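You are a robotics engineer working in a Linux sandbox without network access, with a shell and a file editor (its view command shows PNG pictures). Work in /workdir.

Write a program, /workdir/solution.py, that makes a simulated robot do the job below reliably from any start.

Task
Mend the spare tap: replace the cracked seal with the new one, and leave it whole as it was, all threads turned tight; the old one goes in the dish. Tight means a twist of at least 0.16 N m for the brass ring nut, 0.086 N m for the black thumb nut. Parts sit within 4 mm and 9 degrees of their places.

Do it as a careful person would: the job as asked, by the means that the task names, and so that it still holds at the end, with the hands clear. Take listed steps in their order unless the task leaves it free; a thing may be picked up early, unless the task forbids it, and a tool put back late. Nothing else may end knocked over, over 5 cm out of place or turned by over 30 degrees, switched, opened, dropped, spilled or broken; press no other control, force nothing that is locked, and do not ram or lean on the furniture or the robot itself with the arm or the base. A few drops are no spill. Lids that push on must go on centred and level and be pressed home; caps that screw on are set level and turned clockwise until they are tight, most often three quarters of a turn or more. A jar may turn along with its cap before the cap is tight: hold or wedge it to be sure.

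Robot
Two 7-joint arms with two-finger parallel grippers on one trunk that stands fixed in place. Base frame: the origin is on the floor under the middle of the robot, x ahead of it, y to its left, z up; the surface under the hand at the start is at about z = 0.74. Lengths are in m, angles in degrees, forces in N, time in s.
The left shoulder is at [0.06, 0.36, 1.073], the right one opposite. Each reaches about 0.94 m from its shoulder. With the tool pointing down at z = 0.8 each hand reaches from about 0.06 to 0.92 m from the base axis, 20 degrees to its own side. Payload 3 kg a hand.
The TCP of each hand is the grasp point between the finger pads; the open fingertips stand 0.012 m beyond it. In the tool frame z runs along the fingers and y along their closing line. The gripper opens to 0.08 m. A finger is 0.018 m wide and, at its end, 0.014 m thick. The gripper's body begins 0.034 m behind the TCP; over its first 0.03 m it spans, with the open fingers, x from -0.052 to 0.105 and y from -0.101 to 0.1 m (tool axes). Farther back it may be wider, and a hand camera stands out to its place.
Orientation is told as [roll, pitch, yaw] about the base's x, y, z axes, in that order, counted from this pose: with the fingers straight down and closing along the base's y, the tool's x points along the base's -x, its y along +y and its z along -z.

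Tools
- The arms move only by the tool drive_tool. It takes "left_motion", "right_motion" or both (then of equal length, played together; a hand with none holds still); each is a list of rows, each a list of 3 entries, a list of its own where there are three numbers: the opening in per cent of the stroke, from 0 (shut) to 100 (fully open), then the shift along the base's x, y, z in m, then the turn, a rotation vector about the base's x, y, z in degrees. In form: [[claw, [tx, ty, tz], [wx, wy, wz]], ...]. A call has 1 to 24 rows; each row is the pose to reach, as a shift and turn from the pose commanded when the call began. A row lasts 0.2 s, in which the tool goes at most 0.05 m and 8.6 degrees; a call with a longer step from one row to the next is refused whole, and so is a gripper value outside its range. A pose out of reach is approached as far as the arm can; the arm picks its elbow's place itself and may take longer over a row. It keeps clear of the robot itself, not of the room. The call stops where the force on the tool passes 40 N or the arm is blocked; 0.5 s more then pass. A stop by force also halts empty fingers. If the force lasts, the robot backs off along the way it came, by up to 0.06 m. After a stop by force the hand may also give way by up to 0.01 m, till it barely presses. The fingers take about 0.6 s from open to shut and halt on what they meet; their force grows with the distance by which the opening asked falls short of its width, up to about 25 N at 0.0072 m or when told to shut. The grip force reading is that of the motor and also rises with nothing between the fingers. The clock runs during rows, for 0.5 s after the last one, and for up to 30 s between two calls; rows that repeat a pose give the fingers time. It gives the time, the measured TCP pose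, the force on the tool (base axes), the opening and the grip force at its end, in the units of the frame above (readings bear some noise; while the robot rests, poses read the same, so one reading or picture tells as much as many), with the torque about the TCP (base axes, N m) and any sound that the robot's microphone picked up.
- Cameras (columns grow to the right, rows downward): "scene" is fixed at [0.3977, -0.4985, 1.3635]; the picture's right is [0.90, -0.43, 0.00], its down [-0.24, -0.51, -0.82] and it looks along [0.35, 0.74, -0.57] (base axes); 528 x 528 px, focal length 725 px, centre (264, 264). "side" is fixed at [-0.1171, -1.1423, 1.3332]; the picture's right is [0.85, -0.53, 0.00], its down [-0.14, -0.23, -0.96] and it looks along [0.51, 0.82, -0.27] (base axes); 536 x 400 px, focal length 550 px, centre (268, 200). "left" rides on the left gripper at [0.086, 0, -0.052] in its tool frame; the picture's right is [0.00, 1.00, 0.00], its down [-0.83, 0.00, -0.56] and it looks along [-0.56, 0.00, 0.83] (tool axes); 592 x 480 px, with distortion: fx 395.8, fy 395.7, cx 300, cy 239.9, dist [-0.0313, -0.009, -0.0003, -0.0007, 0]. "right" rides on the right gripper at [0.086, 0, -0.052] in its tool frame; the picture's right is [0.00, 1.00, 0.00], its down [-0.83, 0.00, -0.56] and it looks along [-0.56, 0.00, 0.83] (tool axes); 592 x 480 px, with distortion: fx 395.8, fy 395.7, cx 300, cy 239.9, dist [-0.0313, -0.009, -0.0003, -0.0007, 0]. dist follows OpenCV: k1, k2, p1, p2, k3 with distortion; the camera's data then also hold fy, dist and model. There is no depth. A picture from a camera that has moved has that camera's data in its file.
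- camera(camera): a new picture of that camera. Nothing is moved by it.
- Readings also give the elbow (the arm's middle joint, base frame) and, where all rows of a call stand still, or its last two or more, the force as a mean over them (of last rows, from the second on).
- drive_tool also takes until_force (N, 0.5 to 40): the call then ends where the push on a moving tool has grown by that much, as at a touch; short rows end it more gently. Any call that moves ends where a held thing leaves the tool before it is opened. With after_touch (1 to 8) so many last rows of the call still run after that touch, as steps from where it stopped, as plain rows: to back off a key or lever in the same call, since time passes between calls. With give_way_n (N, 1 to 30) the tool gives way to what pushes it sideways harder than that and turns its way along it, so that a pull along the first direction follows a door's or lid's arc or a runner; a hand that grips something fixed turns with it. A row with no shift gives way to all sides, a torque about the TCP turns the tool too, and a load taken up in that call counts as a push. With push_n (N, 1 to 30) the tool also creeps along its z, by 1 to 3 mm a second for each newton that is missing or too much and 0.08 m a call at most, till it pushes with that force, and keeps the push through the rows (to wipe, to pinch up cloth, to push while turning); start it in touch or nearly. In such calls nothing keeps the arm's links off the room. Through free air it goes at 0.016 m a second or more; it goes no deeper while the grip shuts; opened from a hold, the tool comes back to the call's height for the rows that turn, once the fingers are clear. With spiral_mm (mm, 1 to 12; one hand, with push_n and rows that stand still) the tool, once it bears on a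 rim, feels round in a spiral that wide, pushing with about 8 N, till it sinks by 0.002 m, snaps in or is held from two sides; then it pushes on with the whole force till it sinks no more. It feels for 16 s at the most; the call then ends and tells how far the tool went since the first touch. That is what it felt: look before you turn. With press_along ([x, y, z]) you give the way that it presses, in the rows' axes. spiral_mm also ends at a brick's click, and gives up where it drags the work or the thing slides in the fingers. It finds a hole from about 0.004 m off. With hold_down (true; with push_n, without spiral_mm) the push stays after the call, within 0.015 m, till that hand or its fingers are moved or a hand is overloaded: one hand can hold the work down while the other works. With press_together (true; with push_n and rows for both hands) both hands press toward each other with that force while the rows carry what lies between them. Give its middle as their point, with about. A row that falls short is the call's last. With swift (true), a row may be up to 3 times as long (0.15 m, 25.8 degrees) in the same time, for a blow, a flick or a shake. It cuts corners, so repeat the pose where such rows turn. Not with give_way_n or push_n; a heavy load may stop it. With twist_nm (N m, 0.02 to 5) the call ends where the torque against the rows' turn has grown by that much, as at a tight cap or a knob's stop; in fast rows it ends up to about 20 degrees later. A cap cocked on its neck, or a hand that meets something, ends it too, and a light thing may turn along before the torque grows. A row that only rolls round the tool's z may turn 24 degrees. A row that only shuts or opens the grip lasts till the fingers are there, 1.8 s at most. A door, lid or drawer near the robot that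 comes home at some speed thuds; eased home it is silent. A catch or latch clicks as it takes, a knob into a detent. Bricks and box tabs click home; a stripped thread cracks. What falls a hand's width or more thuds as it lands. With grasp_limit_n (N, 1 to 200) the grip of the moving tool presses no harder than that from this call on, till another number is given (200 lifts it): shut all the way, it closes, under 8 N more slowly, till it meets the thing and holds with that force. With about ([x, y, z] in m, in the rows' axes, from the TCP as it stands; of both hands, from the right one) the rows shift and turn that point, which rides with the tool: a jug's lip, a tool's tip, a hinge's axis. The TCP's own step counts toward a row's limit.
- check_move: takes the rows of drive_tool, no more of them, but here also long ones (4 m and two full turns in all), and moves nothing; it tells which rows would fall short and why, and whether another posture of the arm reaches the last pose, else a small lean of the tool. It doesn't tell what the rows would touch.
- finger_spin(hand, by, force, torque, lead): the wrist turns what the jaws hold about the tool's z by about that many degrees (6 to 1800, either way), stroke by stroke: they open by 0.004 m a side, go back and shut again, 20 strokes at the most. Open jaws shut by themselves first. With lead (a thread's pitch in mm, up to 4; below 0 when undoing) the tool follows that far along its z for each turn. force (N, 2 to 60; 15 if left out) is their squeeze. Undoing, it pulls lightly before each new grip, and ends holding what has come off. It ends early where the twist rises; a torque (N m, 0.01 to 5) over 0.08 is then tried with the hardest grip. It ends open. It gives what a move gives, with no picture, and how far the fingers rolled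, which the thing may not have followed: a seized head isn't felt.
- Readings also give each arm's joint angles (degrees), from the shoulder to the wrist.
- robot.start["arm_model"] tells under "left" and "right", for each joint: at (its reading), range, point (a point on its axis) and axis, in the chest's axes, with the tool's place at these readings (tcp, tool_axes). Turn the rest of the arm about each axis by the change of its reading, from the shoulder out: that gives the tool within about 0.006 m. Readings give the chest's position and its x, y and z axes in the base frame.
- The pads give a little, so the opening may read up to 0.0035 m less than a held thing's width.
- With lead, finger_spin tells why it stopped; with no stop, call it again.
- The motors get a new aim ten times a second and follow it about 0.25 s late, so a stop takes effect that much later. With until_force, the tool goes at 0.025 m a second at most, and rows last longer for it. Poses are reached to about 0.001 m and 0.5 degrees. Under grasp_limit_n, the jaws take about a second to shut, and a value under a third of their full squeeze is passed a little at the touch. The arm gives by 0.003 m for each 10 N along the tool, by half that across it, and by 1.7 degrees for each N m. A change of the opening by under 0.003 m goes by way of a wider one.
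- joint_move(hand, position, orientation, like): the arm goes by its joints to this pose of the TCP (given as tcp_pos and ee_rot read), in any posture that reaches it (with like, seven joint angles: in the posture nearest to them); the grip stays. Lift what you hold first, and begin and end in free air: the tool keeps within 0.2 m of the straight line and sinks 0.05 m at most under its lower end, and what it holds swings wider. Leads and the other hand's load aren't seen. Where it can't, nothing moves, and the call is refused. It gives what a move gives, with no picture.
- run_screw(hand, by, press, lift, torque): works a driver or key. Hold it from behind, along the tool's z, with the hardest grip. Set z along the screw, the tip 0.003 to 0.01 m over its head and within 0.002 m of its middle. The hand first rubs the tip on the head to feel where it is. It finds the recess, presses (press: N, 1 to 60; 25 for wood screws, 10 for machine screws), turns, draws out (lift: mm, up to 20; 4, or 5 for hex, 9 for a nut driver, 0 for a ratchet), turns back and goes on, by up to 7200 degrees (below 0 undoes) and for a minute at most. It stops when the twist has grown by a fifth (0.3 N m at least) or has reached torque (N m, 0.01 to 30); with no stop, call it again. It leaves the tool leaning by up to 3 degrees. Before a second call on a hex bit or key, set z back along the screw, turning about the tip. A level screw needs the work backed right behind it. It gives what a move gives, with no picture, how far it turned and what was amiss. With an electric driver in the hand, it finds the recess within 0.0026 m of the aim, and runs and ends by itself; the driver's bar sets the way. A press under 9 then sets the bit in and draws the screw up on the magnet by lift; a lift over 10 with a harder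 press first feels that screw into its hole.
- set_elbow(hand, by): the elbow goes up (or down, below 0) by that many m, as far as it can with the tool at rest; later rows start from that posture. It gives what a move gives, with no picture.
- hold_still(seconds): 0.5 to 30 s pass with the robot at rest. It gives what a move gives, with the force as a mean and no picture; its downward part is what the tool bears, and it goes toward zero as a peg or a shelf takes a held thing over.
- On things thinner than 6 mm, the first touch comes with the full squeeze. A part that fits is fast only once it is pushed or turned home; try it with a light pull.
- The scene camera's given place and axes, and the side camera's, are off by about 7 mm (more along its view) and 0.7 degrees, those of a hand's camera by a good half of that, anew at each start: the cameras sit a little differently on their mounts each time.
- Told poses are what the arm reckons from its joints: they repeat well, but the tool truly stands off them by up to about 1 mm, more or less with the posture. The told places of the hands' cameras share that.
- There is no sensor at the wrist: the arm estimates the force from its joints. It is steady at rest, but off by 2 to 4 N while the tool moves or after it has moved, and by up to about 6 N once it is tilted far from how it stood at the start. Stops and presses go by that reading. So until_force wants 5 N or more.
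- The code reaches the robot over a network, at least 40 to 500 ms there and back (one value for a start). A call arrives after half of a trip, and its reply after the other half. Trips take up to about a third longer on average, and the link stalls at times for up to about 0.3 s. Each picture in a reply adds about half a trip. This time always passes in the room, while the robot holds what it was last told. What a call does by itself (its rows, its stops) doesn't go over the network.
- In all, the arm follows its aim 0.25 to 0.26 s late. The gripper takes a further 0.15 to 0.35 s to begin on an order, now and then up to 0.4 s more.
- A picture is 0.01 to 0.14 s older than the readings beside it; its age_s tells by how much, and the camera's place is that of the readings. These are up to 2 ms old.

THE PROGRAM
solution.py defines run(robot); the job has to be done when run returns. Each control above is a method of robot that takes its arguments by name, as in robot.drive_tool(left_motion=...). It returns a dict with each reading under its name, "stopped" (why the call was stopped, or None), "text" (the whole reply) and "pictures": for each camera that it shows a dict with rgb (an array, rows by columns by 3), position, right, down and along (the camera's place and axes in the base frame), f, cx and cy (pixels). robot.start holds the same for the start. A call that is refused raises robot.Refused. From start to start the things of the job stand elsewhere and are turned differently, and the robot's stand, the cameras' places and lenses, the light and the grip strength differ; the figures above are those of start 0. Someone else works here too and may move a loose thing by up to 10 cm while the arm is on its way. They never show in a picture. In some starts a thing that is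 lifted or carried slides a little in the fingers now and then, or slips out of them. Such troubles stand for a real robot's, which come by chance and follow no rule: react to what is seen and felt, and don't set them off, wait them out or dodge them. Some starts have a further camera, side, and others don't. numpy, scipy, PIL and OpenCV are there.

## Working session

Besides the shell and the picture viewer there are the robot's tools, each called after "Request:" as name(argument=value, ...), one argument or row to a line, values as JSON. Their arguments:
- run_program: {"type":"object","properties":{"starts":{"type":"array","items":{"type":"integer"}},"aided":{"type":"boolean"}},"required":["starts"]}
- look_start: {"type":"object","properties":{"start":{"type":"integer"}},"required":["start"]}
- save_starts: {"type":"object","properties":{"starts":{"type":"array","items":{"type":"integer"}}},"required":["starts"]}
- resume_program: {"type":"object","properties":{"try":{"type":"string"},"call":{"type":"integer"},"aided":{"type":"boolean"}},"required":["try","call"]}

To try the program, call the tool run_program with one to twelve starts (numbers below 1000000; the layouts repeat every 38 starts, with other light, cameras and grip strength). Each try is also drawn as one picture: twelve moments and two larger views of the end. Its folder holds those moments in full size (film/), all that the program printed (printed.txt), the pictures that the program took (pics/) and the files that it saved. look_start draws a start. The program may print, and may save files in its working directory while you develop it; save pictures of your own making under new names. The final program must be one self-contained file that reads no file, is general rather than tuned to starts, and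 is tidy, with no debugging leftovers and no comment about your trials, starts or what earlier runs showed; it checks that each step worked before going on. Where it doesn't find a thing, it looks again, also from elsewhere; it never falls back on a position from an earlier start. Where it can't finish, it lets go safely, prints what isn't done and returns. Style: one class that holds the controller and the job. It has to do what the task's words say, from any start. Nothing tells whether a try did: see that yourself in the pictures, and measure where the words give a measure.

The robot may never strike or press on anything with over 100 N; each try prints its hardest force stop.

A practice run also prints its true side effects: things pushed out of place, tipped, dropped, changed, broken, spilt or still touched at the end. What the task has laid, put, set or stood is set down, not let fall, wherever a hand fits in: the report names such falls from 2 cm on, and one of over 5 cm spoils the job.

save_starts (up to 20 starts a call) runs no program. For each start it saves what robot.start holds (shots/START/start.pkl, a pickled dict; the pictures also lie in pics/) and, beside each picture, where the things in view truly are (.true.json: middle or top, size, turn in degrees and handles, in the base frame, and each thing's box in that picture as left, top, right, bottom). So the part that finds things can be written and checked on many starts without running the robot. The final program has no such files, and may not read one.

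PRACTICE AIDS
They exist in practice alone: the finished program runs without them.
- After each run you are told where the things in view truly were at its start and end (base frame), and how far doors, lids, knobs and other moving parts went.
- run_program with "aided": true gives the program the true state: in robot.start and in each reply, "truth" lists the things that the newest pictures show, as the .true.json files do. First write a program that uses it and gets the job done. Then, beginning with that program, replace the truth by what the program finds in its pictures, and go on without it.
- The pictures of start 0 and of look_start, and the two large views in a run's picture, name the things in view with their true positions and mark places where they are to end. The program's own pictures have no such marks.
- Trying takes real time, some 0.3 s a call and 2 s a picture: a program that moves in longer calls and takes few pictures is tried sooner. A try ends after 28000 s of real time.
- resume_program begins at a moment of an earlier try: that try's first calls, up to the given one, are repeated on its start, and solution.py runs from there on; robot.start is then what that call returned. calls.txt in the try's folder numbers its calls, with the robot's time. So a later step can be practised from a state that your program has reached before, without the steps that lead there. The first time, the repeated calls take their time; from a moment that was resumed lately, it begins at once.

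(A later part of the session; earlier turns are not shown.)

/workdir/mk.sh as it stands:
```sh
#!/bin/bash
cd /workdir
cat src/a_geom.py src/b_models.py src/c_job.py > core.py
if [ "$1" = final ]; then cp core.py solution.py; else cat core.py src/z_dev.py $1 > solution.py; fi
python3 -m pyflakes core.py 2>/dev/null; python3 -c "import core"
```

```bash
cd /workdir && sed -n 420,810p src/c_job.py; cat src/z_dev.py; cat lg.sh
```

```text
        """Keep room for the hand at the dish and the new seal, and for the two steps that need the most."""
        space = np.vstack([circle(radius, 5 if radius < 45 else 55, count=90) for radius in range(30, 101, 10)]) * MM
        self.reserved["hand"] = np.vstack([self.lying[name][:3, 3] + space for name in ("dish", "new seal")])
        hold = SEAL_GRIPS[0]
        place = self.choose_place("old seal", hold.hand, hold, RIM_GRIP)[:3, 3]
        hands = [placed(pose(place, used.stance) @ used.hand, hand_points(used.open)) for used in (hold, RIM_GRIP)]
        self.reserved["seal"] = np.vstack([*hands, place + SEAL[:, :3]])
        hold = THINGS["spout"].grips[0]
        self.reserved["spout"] = placed(self.choose_place("spout", hold.hand, hold), SPOUT[:, :3] * [1, 1, 0])

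    # ------------------------------------------------------------ work on the table

    def pick(self, name, holds):
        """Take a part off the table with the best of these grips; False if there is no room for any."""
        if name not in self.lying:
            self.search(name)
        for _ in range(ATTEMPTS):
            choice = self.choose_grasp(name, holds)
            if choice is None:
                return False
            stance, hold = choice
            self.claw = 100 * max(hold.open, 0.05) / STROKE
            self.travel(raised(stance @ hold.hand, HOVER))
            where = self.confirm(self.look(), name, stance)
            if where is None:
                self.search(name)
                continue
            self.lying[name] = where
            where = min(self.stances(name, where), key=lambda p: gap(p, stance)[1])
            if gap(where, stance)[0] > 8 or gap(where, stance)[1] > 6:
                continue
            where[2, 3] = self.tap[2, 3]
            self.claw = 100 * hold.open / STROKE
            self.move(raised(where @ hold.hand, 0.02))
            if self.feel(where @ hold.hand) and self.hand()[2, 3] > (where @ hold.hand)[2, 3] + 2 * MM:
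                self.move(raised(self.aim, HOVER))
                continue
            self.close_on(name, hold, where)
            self.move(raised(self.aim, 0.03))
            return True
        raise RuntimeError(f"the {name} could not be picked up")

    def set_down(self, where):
        """Lower the held part to this pose, let go, and see where it lies."""
        name = self.held
        self.travel(raised(where @ self.grasp, HOVER))
        self.measure_grasp(self.look())
        self.move(raised(where @ self.grasp, 0.025))
        self.feel(raised(where @ self.grasp, -1.5 * MM))
        if self.held_pose()[2, 3] > where[2, 3] + 6 * MM:
            self.move(raised(self.aim, HOVER))
            self.clutter = np.vstack([self.clutter, placed(where, THINGS[name].model[::7, :3])])
            raise RuntimeError(f"something is in the way of the {name}")
        self.lying[name] = self.let_go()
        self.move(raised(self.aim, HOVER))

    def park(self, next_hold=None):
        """Put the held part down on a free place."""
        name = self.held
        self.set_down(self.choose_place(name, self.grasp, self.hold, next_hold))
        where = self.confirm(self.look(), name, self.lying[name])
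        if where is None:
            self.search(name)
        else:
            self.lying[name] = where

    def fetch(self, name, hold):
        """Get a part into the hand with this grip, shifting it first if it lies badly for that."""
        if self.held == name and self.hold is hold:
            return
        if self.held:
            self.park(hold)
        if self.pick(name, [hold]):
            return
        self.locate(name)
        if not self.pick(name, THINGS[name].grips):
            raise RuntimeError(f"there is no room to take hold of the {name}")
        self.fetch(name, hold)

    # ------------------------------------------------------------ work on the tap

    def work_stance(self, name, where, grasp, yaw):
        """The stance of a part on the tap that brings the hand nearest to this yaw."""
        yaw = LEAN_YAW if tilt_of(grasp) > 35 else yaw
        if THINGS[name].turn == 0:
            return pose(where[:3, 3], yaw - yaw_of(grasp))
        return min(self.stances(name, where), key=lambda p: abs(yaw_of(p @ grasp) - yaw))

    def above_post(self, where):
        return raised(where, self.tap[2, 3] + CLEAR - where[2, 3])

    def post_offset(self, view):
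        """How far off the post shows from this posture of the arm."""
        where, score = fit([view], POST, self.tap, (1, 1, 0, 0, 0, 0))
        return np.r_[(where - self.tap)[:3, 3], 0, 0, 0] * (score > 0.35)

    def spin(self, name, by, **options):
        """Turn a nut with the fingers; gives the reason why the turning ended, if any."""
        lead = THINGS[name].pitch * np.sign(by)
        self.reading = self.robot.finger_spin(hand="left", by=by, lead=float(lead), **options)
        self.aim = self.hand()
        self.claw = min(100.0, 100 * self.width() / STROKE)
        return self.reading["stopped"] or ""

    def take_from_post(self, name):
        """Take hold of the topmost part, undo it if it is a nut, and lift it clear."""
        hold = THINGS[name].grips[0]
        where = self.work_stance(name, self.mounted[name], hold.hand, -30 * (name in NUTS))
        self.claw = 100 * max(hold.open, 0.05) / STROKE
        self.travel(self.above_post(where) @ hold.hand)
        view = self.look()
        seen = self.on_post(view, name)
        if seen is None:
            raise RuntimeError(f"the {name} does not show on the tap")
        self.first_seen.setdefault(name, seen)
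        where = self.work_stance(name, pose(where[:3, 3], yaw_of(seen)), hold.hand, -30 * (name in NUTS))
        if tilt_of(hold.hand) > 35:
            where = nudged(where, self.post_offset(view))
        self.claw = 100 * hold.open / STROKE
        self.move(self.above_post(where) @ hold.hand, raised(where @ hold.hand, 0.02))
        self.feel(where @ hold.hand)
        if self.hand()[2, 3] > (where @ hold.hand)[2, 3] + 2.5 * MM:
            raise RuntimeError(f"the fingers do not get down round the {name}")
        if name in NUTS:
            self.undo(name)
            where = self.hand() @ np.linalg.inv(hold.hand)
        self.close_on(name, hold, where)
        clear = raised(self.aim, self.tap[2, 3] + CLEAR - where[2, 3])
        for _ in range(3):
            if not self.drive(course(self.aim, clear, 5 * MM), until_force=14):
                return
            self.wiggle(self.held_pose(), 5 * MM, 0.7 * MM, 0)
        raise RuntimeError(f"the {name} does not come off")

    def undo(self, name):
        for _ in range(5):
            reason = self.spin(name, -1200)
            if "come off" in reason:
                return
            if "nothing" in reason:
                self.lying[name] = self.mounted.pop(name)
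                raise RuntimeError(f"the {name} slipped out of the fingers")
        raise RuntimeError(f"the {name} does not come undone")

    def wiggle(self, start, rise, sway, twist):
        """Move the held part up or down while rocking it sideways in ever new directions."""
        count = 47
        poses = [nudged(start, np.r_[sway * (1, 0, -1, 0)[k % 4] * heading(20.5 * k) + rise * (k + 1) / count * UP,
                                     0, 0, np.radians(twist) * np.sin(k * np.pi / 6)]) for k in range(count)]
        self.drive([p @ self.grasp for p in poses + [raised(start, rise)]])

    def lower_onto_post(self, name, sway):
        """Bring the held part down the post; tells whether it got all the way."""
        spec = THINGS[name]
        home = self.home[name]
        if name == "ring nut":
            home = pose(home[:3, 3], 60 - yaw_of(self.grasp))
        home = self.work_stance(name, home, self.grasp, 60 * (name in NUTS))
        self.travel(self.above_post(home) @ self.grasp)
        view = self.look()
        if not self.measure_grasp(view) or tilt_of(self.grasp @ np.linalg.inv(self.hold.hand)) > 12:
            self.park(self.hold)
            return False
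        if tilt_of(self.grasp) > 35:
            home = nudged(home, self.post_offset(view))

        def at(height):
            return raised(home, (height - spec.seat) * MM)

        def height():
            return (self.held_pose()[2, 3] - self.tap[2, 3]) / MM

        top, bottom = spec.mouth
        self.move(at(STUD_TOP / MM + 8) @ self.grasp)
        self.feel(at(top) @ self.grasp)
        if height() > top + 2:
            return False
        self.wiggle(at(top), (bottom - top) * MM, sway, 4 * (name == "handle"))
        if height() > max(bottom, spec.rest) + 2:
            return False
        for _ in range(3):
            if height() > spec.rest + 1:
                self.feel(at(spec.rest - 1) @ self.grasp)
            if height() < spec.rest + 2:
                self.measure_grasp(self.look())
                return height() < spec.rest + 2.2 and tilt_of(self.held_pose()) < 5
            self.wiggle(at(height()), -min(5, height() - spec.rest) * MM, 0.6 * sway, 0)
        return False

    def put_on_post(self, name):
        spec = THINGS[name]
        for sway in (1.3, 1.8, 1.0, 2.4, 1.5):
            self.fetch(name, spec.grips[0])
            if self.lower_onto_post(name, sway * MM) and (name not in NUTS or self.start_thread(name)):
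                self.mounted[name] = self.let_go()
                return
            if self.held:
                self.move(raised(self.aim, max(0, self.tap[2, 3] + CLEAR - self.held_pose()[2, 3])))
        raise RuntimeError(f"the {name} does not go onto the post")

    def start_thread(self, name):
        """Give the held nut half a turn under light pressure; tells whether it then resists a light pull."""
        start = self.aim @ np.linalg.inv(self.grasp)
        start[2, 3] = self.held_pose()[2, 3] - 1.2 * MM
        lead = THINGS[name].pitch * MM / 360
        self.drive([nudged(start, [0, 0, -lead * angle, 0, 0, -np.radians(angle)]) @ self.grasp
                    for angle in np.arange(7.5, 181, 7.5)])
        level = self.hand()[2, 3]
        self.drive(course(self.aim, raised(self.aim, level + 4 * MM - self.aim[2, 3]), 2 * MM))
        rise = self.hand()[2, 3] - level
        self.drive(course(self.aim, raised(self.aim, level - self.aim[2, 3]), 2 * MM))
        return rise < 2.6 * MM

    def tighten(self, name):
        """Run a nut down with the fingers, and finish it with firm turns of the wrist."""
        spec = THINGS[name]
        hold = spec.grips[0]
        for _ in range(6):
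            if self.grip_nut(name, 60) > 0.5 * MM:
                reason = ""
                while not reason and self.hand()[2, 3] > (self.home[name] @ hold.hand)[2, 3] - 1.5 * MM:
                    reason = self.spin(name, 720, torque=spec.twist, force=15)
                if "nothing" in reason:
                    self.lying[name] = self.mounted.pop(name)
                    raise RuntimeError(f"the {name} fell off the post")
                self.mounted[name] = self.hand() @ np.linalg.inv(hold.hand)
                self.set_opening(hold.open)
                if self.grip_nut(name, 60) > 1.0 * MM:
                    continue
            if self.proves_tight(name):
                return
        raise RuntimeError(f"the {name} does not get tight")

    def grip_nut(self, name, yaw):
        """Look at a nut on its thread and bring the open fingers round it; gives its height over its seat."""
        hold = THINGS[name].grips[0]
        self.mounted[name] = pose([*self.tap[:2, 3], self.mounted[name][2, 3]], yaw_of(self.mounted[name]))
        where = self.work_stance(name, pose(self.mounted[name][:3, 3]), hold.hand, 0)
        self.claw = 100 * hold.open / STROKE
        self.move(raised(self.aim, max(0, where[2, 3] + 0.045 - self.aim[2, 3])))
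        self.travel(raised(where @ hold.hand, 0.031))
        seen = self.on_post(self.look(), name)
        if seen is None:
            raise RuntimeError(f"the {name} does not show on the tap")
        self.mounted[name] = pose([*self.tap[:2, 3], max(seen[2, 3], self.home[name][2, 3])], yaw_of(seen))
        where = self.work_stance(name, self.mounted[name], hold.hand, yaw)
        self.move(raised(where @ hold.hand, 0.025))
        self.feel(where @ hold.hand)
        return seen[2, 3] - self.first_seen[name][2, 3]

    def wrench(self, name, angle, swing, **options):
        """Shut the fingers on a nut and turn them clockwise; tells whether the twist stopped them."""
        self.claw = 0.0
        self.drive([self.aim], grasp_limit_n=200)
        stopped = self.drive(course(self.aim, self.aim @ pose(yaw=-angle), swing=swing), **options)
        self.set_opening(THINGS[name].grips[0].open)
        return bool(stopped)

    def proves_tight(self, name):
        """Whether a nut stands firm against more than the twist asked for.

        The wrist's torque reading is too coarse for small twists. So the ring nut is turned until the
        reading rises well beyond its error, and the thumb nut until the firmly shut fingers slip on
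        it, which shows when it sinks much less than they have turned.
        """
        if name == "ring nut":
            return any(self.wrench(name, 47, 2, twist_nm=PLAIN_TWIST) for _ in range(4))
        start, before = self.aim, self.mounted[name][2, 3]
        for _ in range(3):
            self.move(start)
            self.wrench(name, 180, 8)
        return self.grip_nut(name, 0) < 0.6 * MM and before - self.mounted[name][2, 3] < 0.8 * MM

    def check_seat(self, name):
        """Back off and see that a part sits as it did at the start."""
        self.move(raised(self.aim, self.tap[2, 3] + CLEAR + 0.025 - self.aim[2, 3]))
        seen = self.on_post(self.look(), name)
        if seen is None:
            raise RuntimeError(f"the {name} does not show on the tap")
        self.mounted[name] = seen
        turned = THINGS[name].turn == 360 and abs(wrapped(yaw_of(seen) - yaw_of(self.home[name]))) > 6
        return gap(seen, self.home[name])[0] < 3 and tilt_of(seen) < (10 if name == "handle" else 5) and not turned

    # ------------------------------------------------------------ the job

    def remove(self, name):
        if name in self.mounted:
            self.take_from_post(name)
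        if self.held == name:
            self.park(RIM_GRIP if name == "old seal" else None)
        else:
            self.search(name)

    def place_in_dish(self):
        """The pose for the pinched seal in the dish, with the fingers along its length if there is room."""
        dish, obstacles = self.lying["dish"], self.obstacles("dish")
        options = []
        for yaw in range(0, 360, 10):
            across = abs(np.cos(np.radians(yaw)))
            where = pose(dish[:3, 3] + 4 * MM * UP, yaw_of(dish) + yaw) @ pose((0, -(2 + 8 * across ** 2) * MM, 0))
            spare = room(obstacles, placed(where @ self.grasp, hand_points(RIM_GRIP.open)))
            if spare and self.reachable(where @ self.grasp):
                options.append((where, min(spare, 12 * MM) - 8 * MM * across))
        if not options:
            raise RuntimeError("the hand does not get into the dish")
        return best(options)[0]

    def discard_old_seal(self):
        name = "old seal"
        self.fetch(name, RIM_GRIP)
        for _ in range(ATTEMPTS):
            dish = self.locate("dish") if "dish" not in self.lying else self.lying["dish"]
            where = self.place_in_dish()
            self.travel(raised(where @ self.grasp, HOVER + 0.02))
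            seen = self.confirm(self.look(), "dish", dish)
            if seen is None:
                self.locate("dish")
                continue
            self.lying["dish"] = seen
            if np.linalg.norm(seen[:2, 3] - dish[:2, 3]) < 6 * MM and abs(wrapped(yaw_of(seen) - yaw_of(dish), 180)) < 6:
                break
        else:
            raise RuntimeError("the dish does not stay where it was seen")
        where = nudged(where, [*(seen - dish)[:2, 3], 0, 0, 0, 0])
        self.set_down(where)
        view = self.look()
        dish = self.confirm(view, "dish", seen)
        seal, score = self.match(view, name, where, (3, 3, 1, 1, 1, 0))
        if dish is None or score < 0.25 or np.linalg.norm(seal[:2, 3] - dish[:2, 3]) > 0.02:
            raise RuntimeError("the old seal does not show in the dish")

    def install(self, name):
        if name not in self.mounted:
            self.put_on_post(name)
        if name in NUTS:
            self.tighten(name)
        if not self.check_seat(name):
            self.take_from_post(name)
            raise RuntimeError(f"the {name} did not sit right")

    def back_off(self):
        """Raise the hand out of whatever it was doing."""
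        self.aim = self.hand()
        if not self.held and self.claw < 100 * self.width() / STROKE + 5:
            self.set_opening(self.width() + 0.012)
        table = TABLE_HEIGHT if self.tap is None else self.tap[2, 3]
        self.drive(course(self.aim, raised(self.aim, max(0, table + TRAVEL - self.aim[2, 3])), 0.01), until_force=20)

    def persist(self, action, *names):
        """Do a step, and take it up again from what is seen if it goes wrong; tells whether it got done."""
        for attempt in range(ATTEMPTS):
            try:
                if attempt:
                    self.back_off()
                action(*names)
                return True
            except (RuntimeError, self.robot.Refused) as trouble:
                print(f"  {trouble}")
        return False

    def withdraw(self):
        self.back_off()
        if self.held:
            self.park()
            self.back_off()
        self.set_opening(STROKE)
        clear = pose((0.5, 0.3, TABLE_HEIGHT + 0.32))
        self.move(clear) if self.tap is None else self.travel(clear)

    def run(self):
        steps = [("find the tap", self.survey), ("plan where to lay the parts", self.reserve_places)]
        steps += [(f"take off the {name}", self.remove, name) for name in STACK + ["old seal"]]
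        steps += [("put the old seal in the dish", self.discard_old_seal)]
        steps += [(f"fit the {name}", self.install, name) for name in ["new seal"] + STACK[::-1]]
        self.move_right_hand_aside()
        for index, (label, *step) in enumerate(steps):
            print(label)
            if not self.persist(*step):
                print("Not done: " + "; ".join(later[0] for later in steps[index:]))
                break
        else:
            print("The tap is mended.")
        if not self.persist(self.withdraw):
            print("Not done: move the hand clear")


def run(robot):
    TapMender(robot).run()


import pickle as _pk, sys as _sys, time as _time
_LOG = open('log.txt', 'w')
_VIEWS = [0]
def _l(*a):
    print(*a, file=_LOG); _LOG.flush()
def _f(x, k=1): return '[' + ' '.join(f'{v:.{k}f}' for v in x) + ']'
def _p(W): return _f(W[:3, 3] * 1e3) + f' y{yaw_of(W):.1f} t{tilt_of(W):.1f}'
_KEY = {'new seal': 'new seal', 'old seal': 'cracked seal', 'spout': 'swivel spout', 'ring nut': 'brass ring nut', 'dome': 'chrome dome', 'handle': 'chrome handle', 'thumb nut': 'black thumb nut', 'dish': 'dish'}
def _who(n=2):
    f = _sys._getframe(n); out = []
    while f and len(out) < 3:
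        if f.f_code.co_name not in ('drive', '<listcomp>', 'persist', 'run', 'call', '_fit', '<genexpr>'): out.append(f.f_code.co_name)
        f = f.f_back
    return '<'.join(out)
class _Proxy:
    def __init__(s, r):
        s.r = r; s.start = r.start; s.Refused = r.Refused; s.n = 0; s.seen = {}; s.rec = open('rec.pkl', 'wb'); s.dump('start', {}, r.start)
    def dump(s, name, kw, rep):
        rep = dict(rep); P = {}
        for k, p in (rep.get('pictures') or {}).items():
            if k == 'left' and name == 'camera': P[k] = {**p, 'rgb': cv2.imencode('.png', p['rgb'])[1]}
        rep['pictures'] = P
        _pk.dump((name, kw, rep), s.rec); s.rec.flush()
    def __getattr__(s, name):
        def call(**kw):
            s.n += 1
            try: rep = getattr(s.r, name)(**kw)
            except Exception as e:
                _l(f'#{s.n} {name} REFUSED {e}'); raise
            s.dump(name, kw, rep)
            o = {k: (len(v) if 'motion' in k else v) for k, v in kw.items() if k not in ('hand', 'camera')}
            o = ' '.join(f'{k[:5]}={v}' for k, v in o.items())
            if name == 'camera': _VIEWS[0] = s.n; _l(f"#{s.n} LOOK {_who()}")
            else:
                ex = [l for l in rep['text'].split('\n') if l.startswith(('heard', 'fingers rolled'))]
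                _l(f"#{s.n} {rep['time']:.0f}s {_who()} {o} p{_f(np.array(rep['left_tcp_pos'])*1e3)} r{_f(rep['left_ee_rot'])} F{_f(rep['left_contact_force'],0)} Tz{rep['left_wrist_torque'][2]:.2f} w{rep['left_grip_width']*1e3:.1f} {ex or ''} {('STOP ' + rep['stopped'][:90]) if rep['stopped'] else ''}")
            T = rep.get('truth') or []
            for t in (T['things'] if isinstance(T, dict) else T):
                if 'centre' in t:
                    v = (tuple(t['centre']), t.get('yaw'), t.get('tilt'))
                    if s.seen.get(t['name'], v if t['name'] not in _KEY.values() else None) != v: _l(f"      T {t['name']} {_f(np.array(t['centre'])*1e3,0)} y{t.get('yaw')} t{t.get('tilt')} foot {t.get('foot_top_z', [0])[0]}")
                    s.seen[t['name']] = v
            return rep
        return call
_fit0 = fit
_NAMES = {id(v): k for k, v in globals().items() if isinstance(v, np.ndarray)}
def _fit(views, model, guess, spread, search=True):
    W, q = _fit0(views, model, guess, spread, search)
    w = _who()
    if not w.startswith(('survey', 'find_plate')) and (q > 0.22 or not w.startswith('spot')): _l(f"      fit {w.split('<')[0]} {_NAMES.get(id(model))} {_p(W)} q{q:.2f} d{_f((W - guess)[:3, 3]*1e3)}")
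    return W, q
fit = _fit
def print(*a, file=None, _print=print):
    if file is None: _print('==', *a, file=_LOG); _LOG.flush()
    _print(*a, file=file)
def run(robot):
    m = TapMender(_Proxy(robot)); t = _time.time(); c = _time.process_time()
    try: m.run()
    finally:
        _l('tap', m.tap is not None and _p(m.tap), 'mount', _f(m.mount[:3, 3] * 1e3), {k: _p(v) for k, v in m.home.items() if k in ('handle', 'spout')})
        print(f"real {_time.time()-t:.0f}s cpu {_time.process_time()-c:.0f}s sim {m.reading['time']:.0f}s calls {m.robot.n}")
#!/bin/bash
# lg.sh run from to
grep -v "fit spot" /workdir/runs/$1/log.txt | sed -n "/$2/,/${3:-ZZZZ}/p" | sed 's/<<module>//; s/<_run_code//; s/stopped in row/row/; s/(left hand): the force on the tool changed by as much as was asked.*/touch/; s/left_=/n/; s/until=7.0//; s/measure_grasp/mg/; s/      / /; s/\.0\b//g; s/ foot / f/; s/chrome //; s/black //; s/brass //; s/swivel //; s/  */ /g; s/<[a-z_]*<[a-z_]* / /' | cut -c1-${W:-150}
```

```bash
cd /workdir && ./mk.sh && wc solution.py && tail -3 solution.py && ls runs | tail -3
```

```text
 1317  7819 65375 solution.py
    finally:
        _l('tap', m.tap is not None and _p(m.tap), 'mount', _f(m.mount[:3, 3] * 1e3), {k: _p(v) for k, v in m.home.items() if k in ('handle', 'spout')})
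        print(f"real {_time.time()-t:.0f}s cpu {_time.process_time()-c:.0f}s sim {m.reading['time']:.0f}s calls {m.robot.n}")
028_start7
029_start1
029_start7
```

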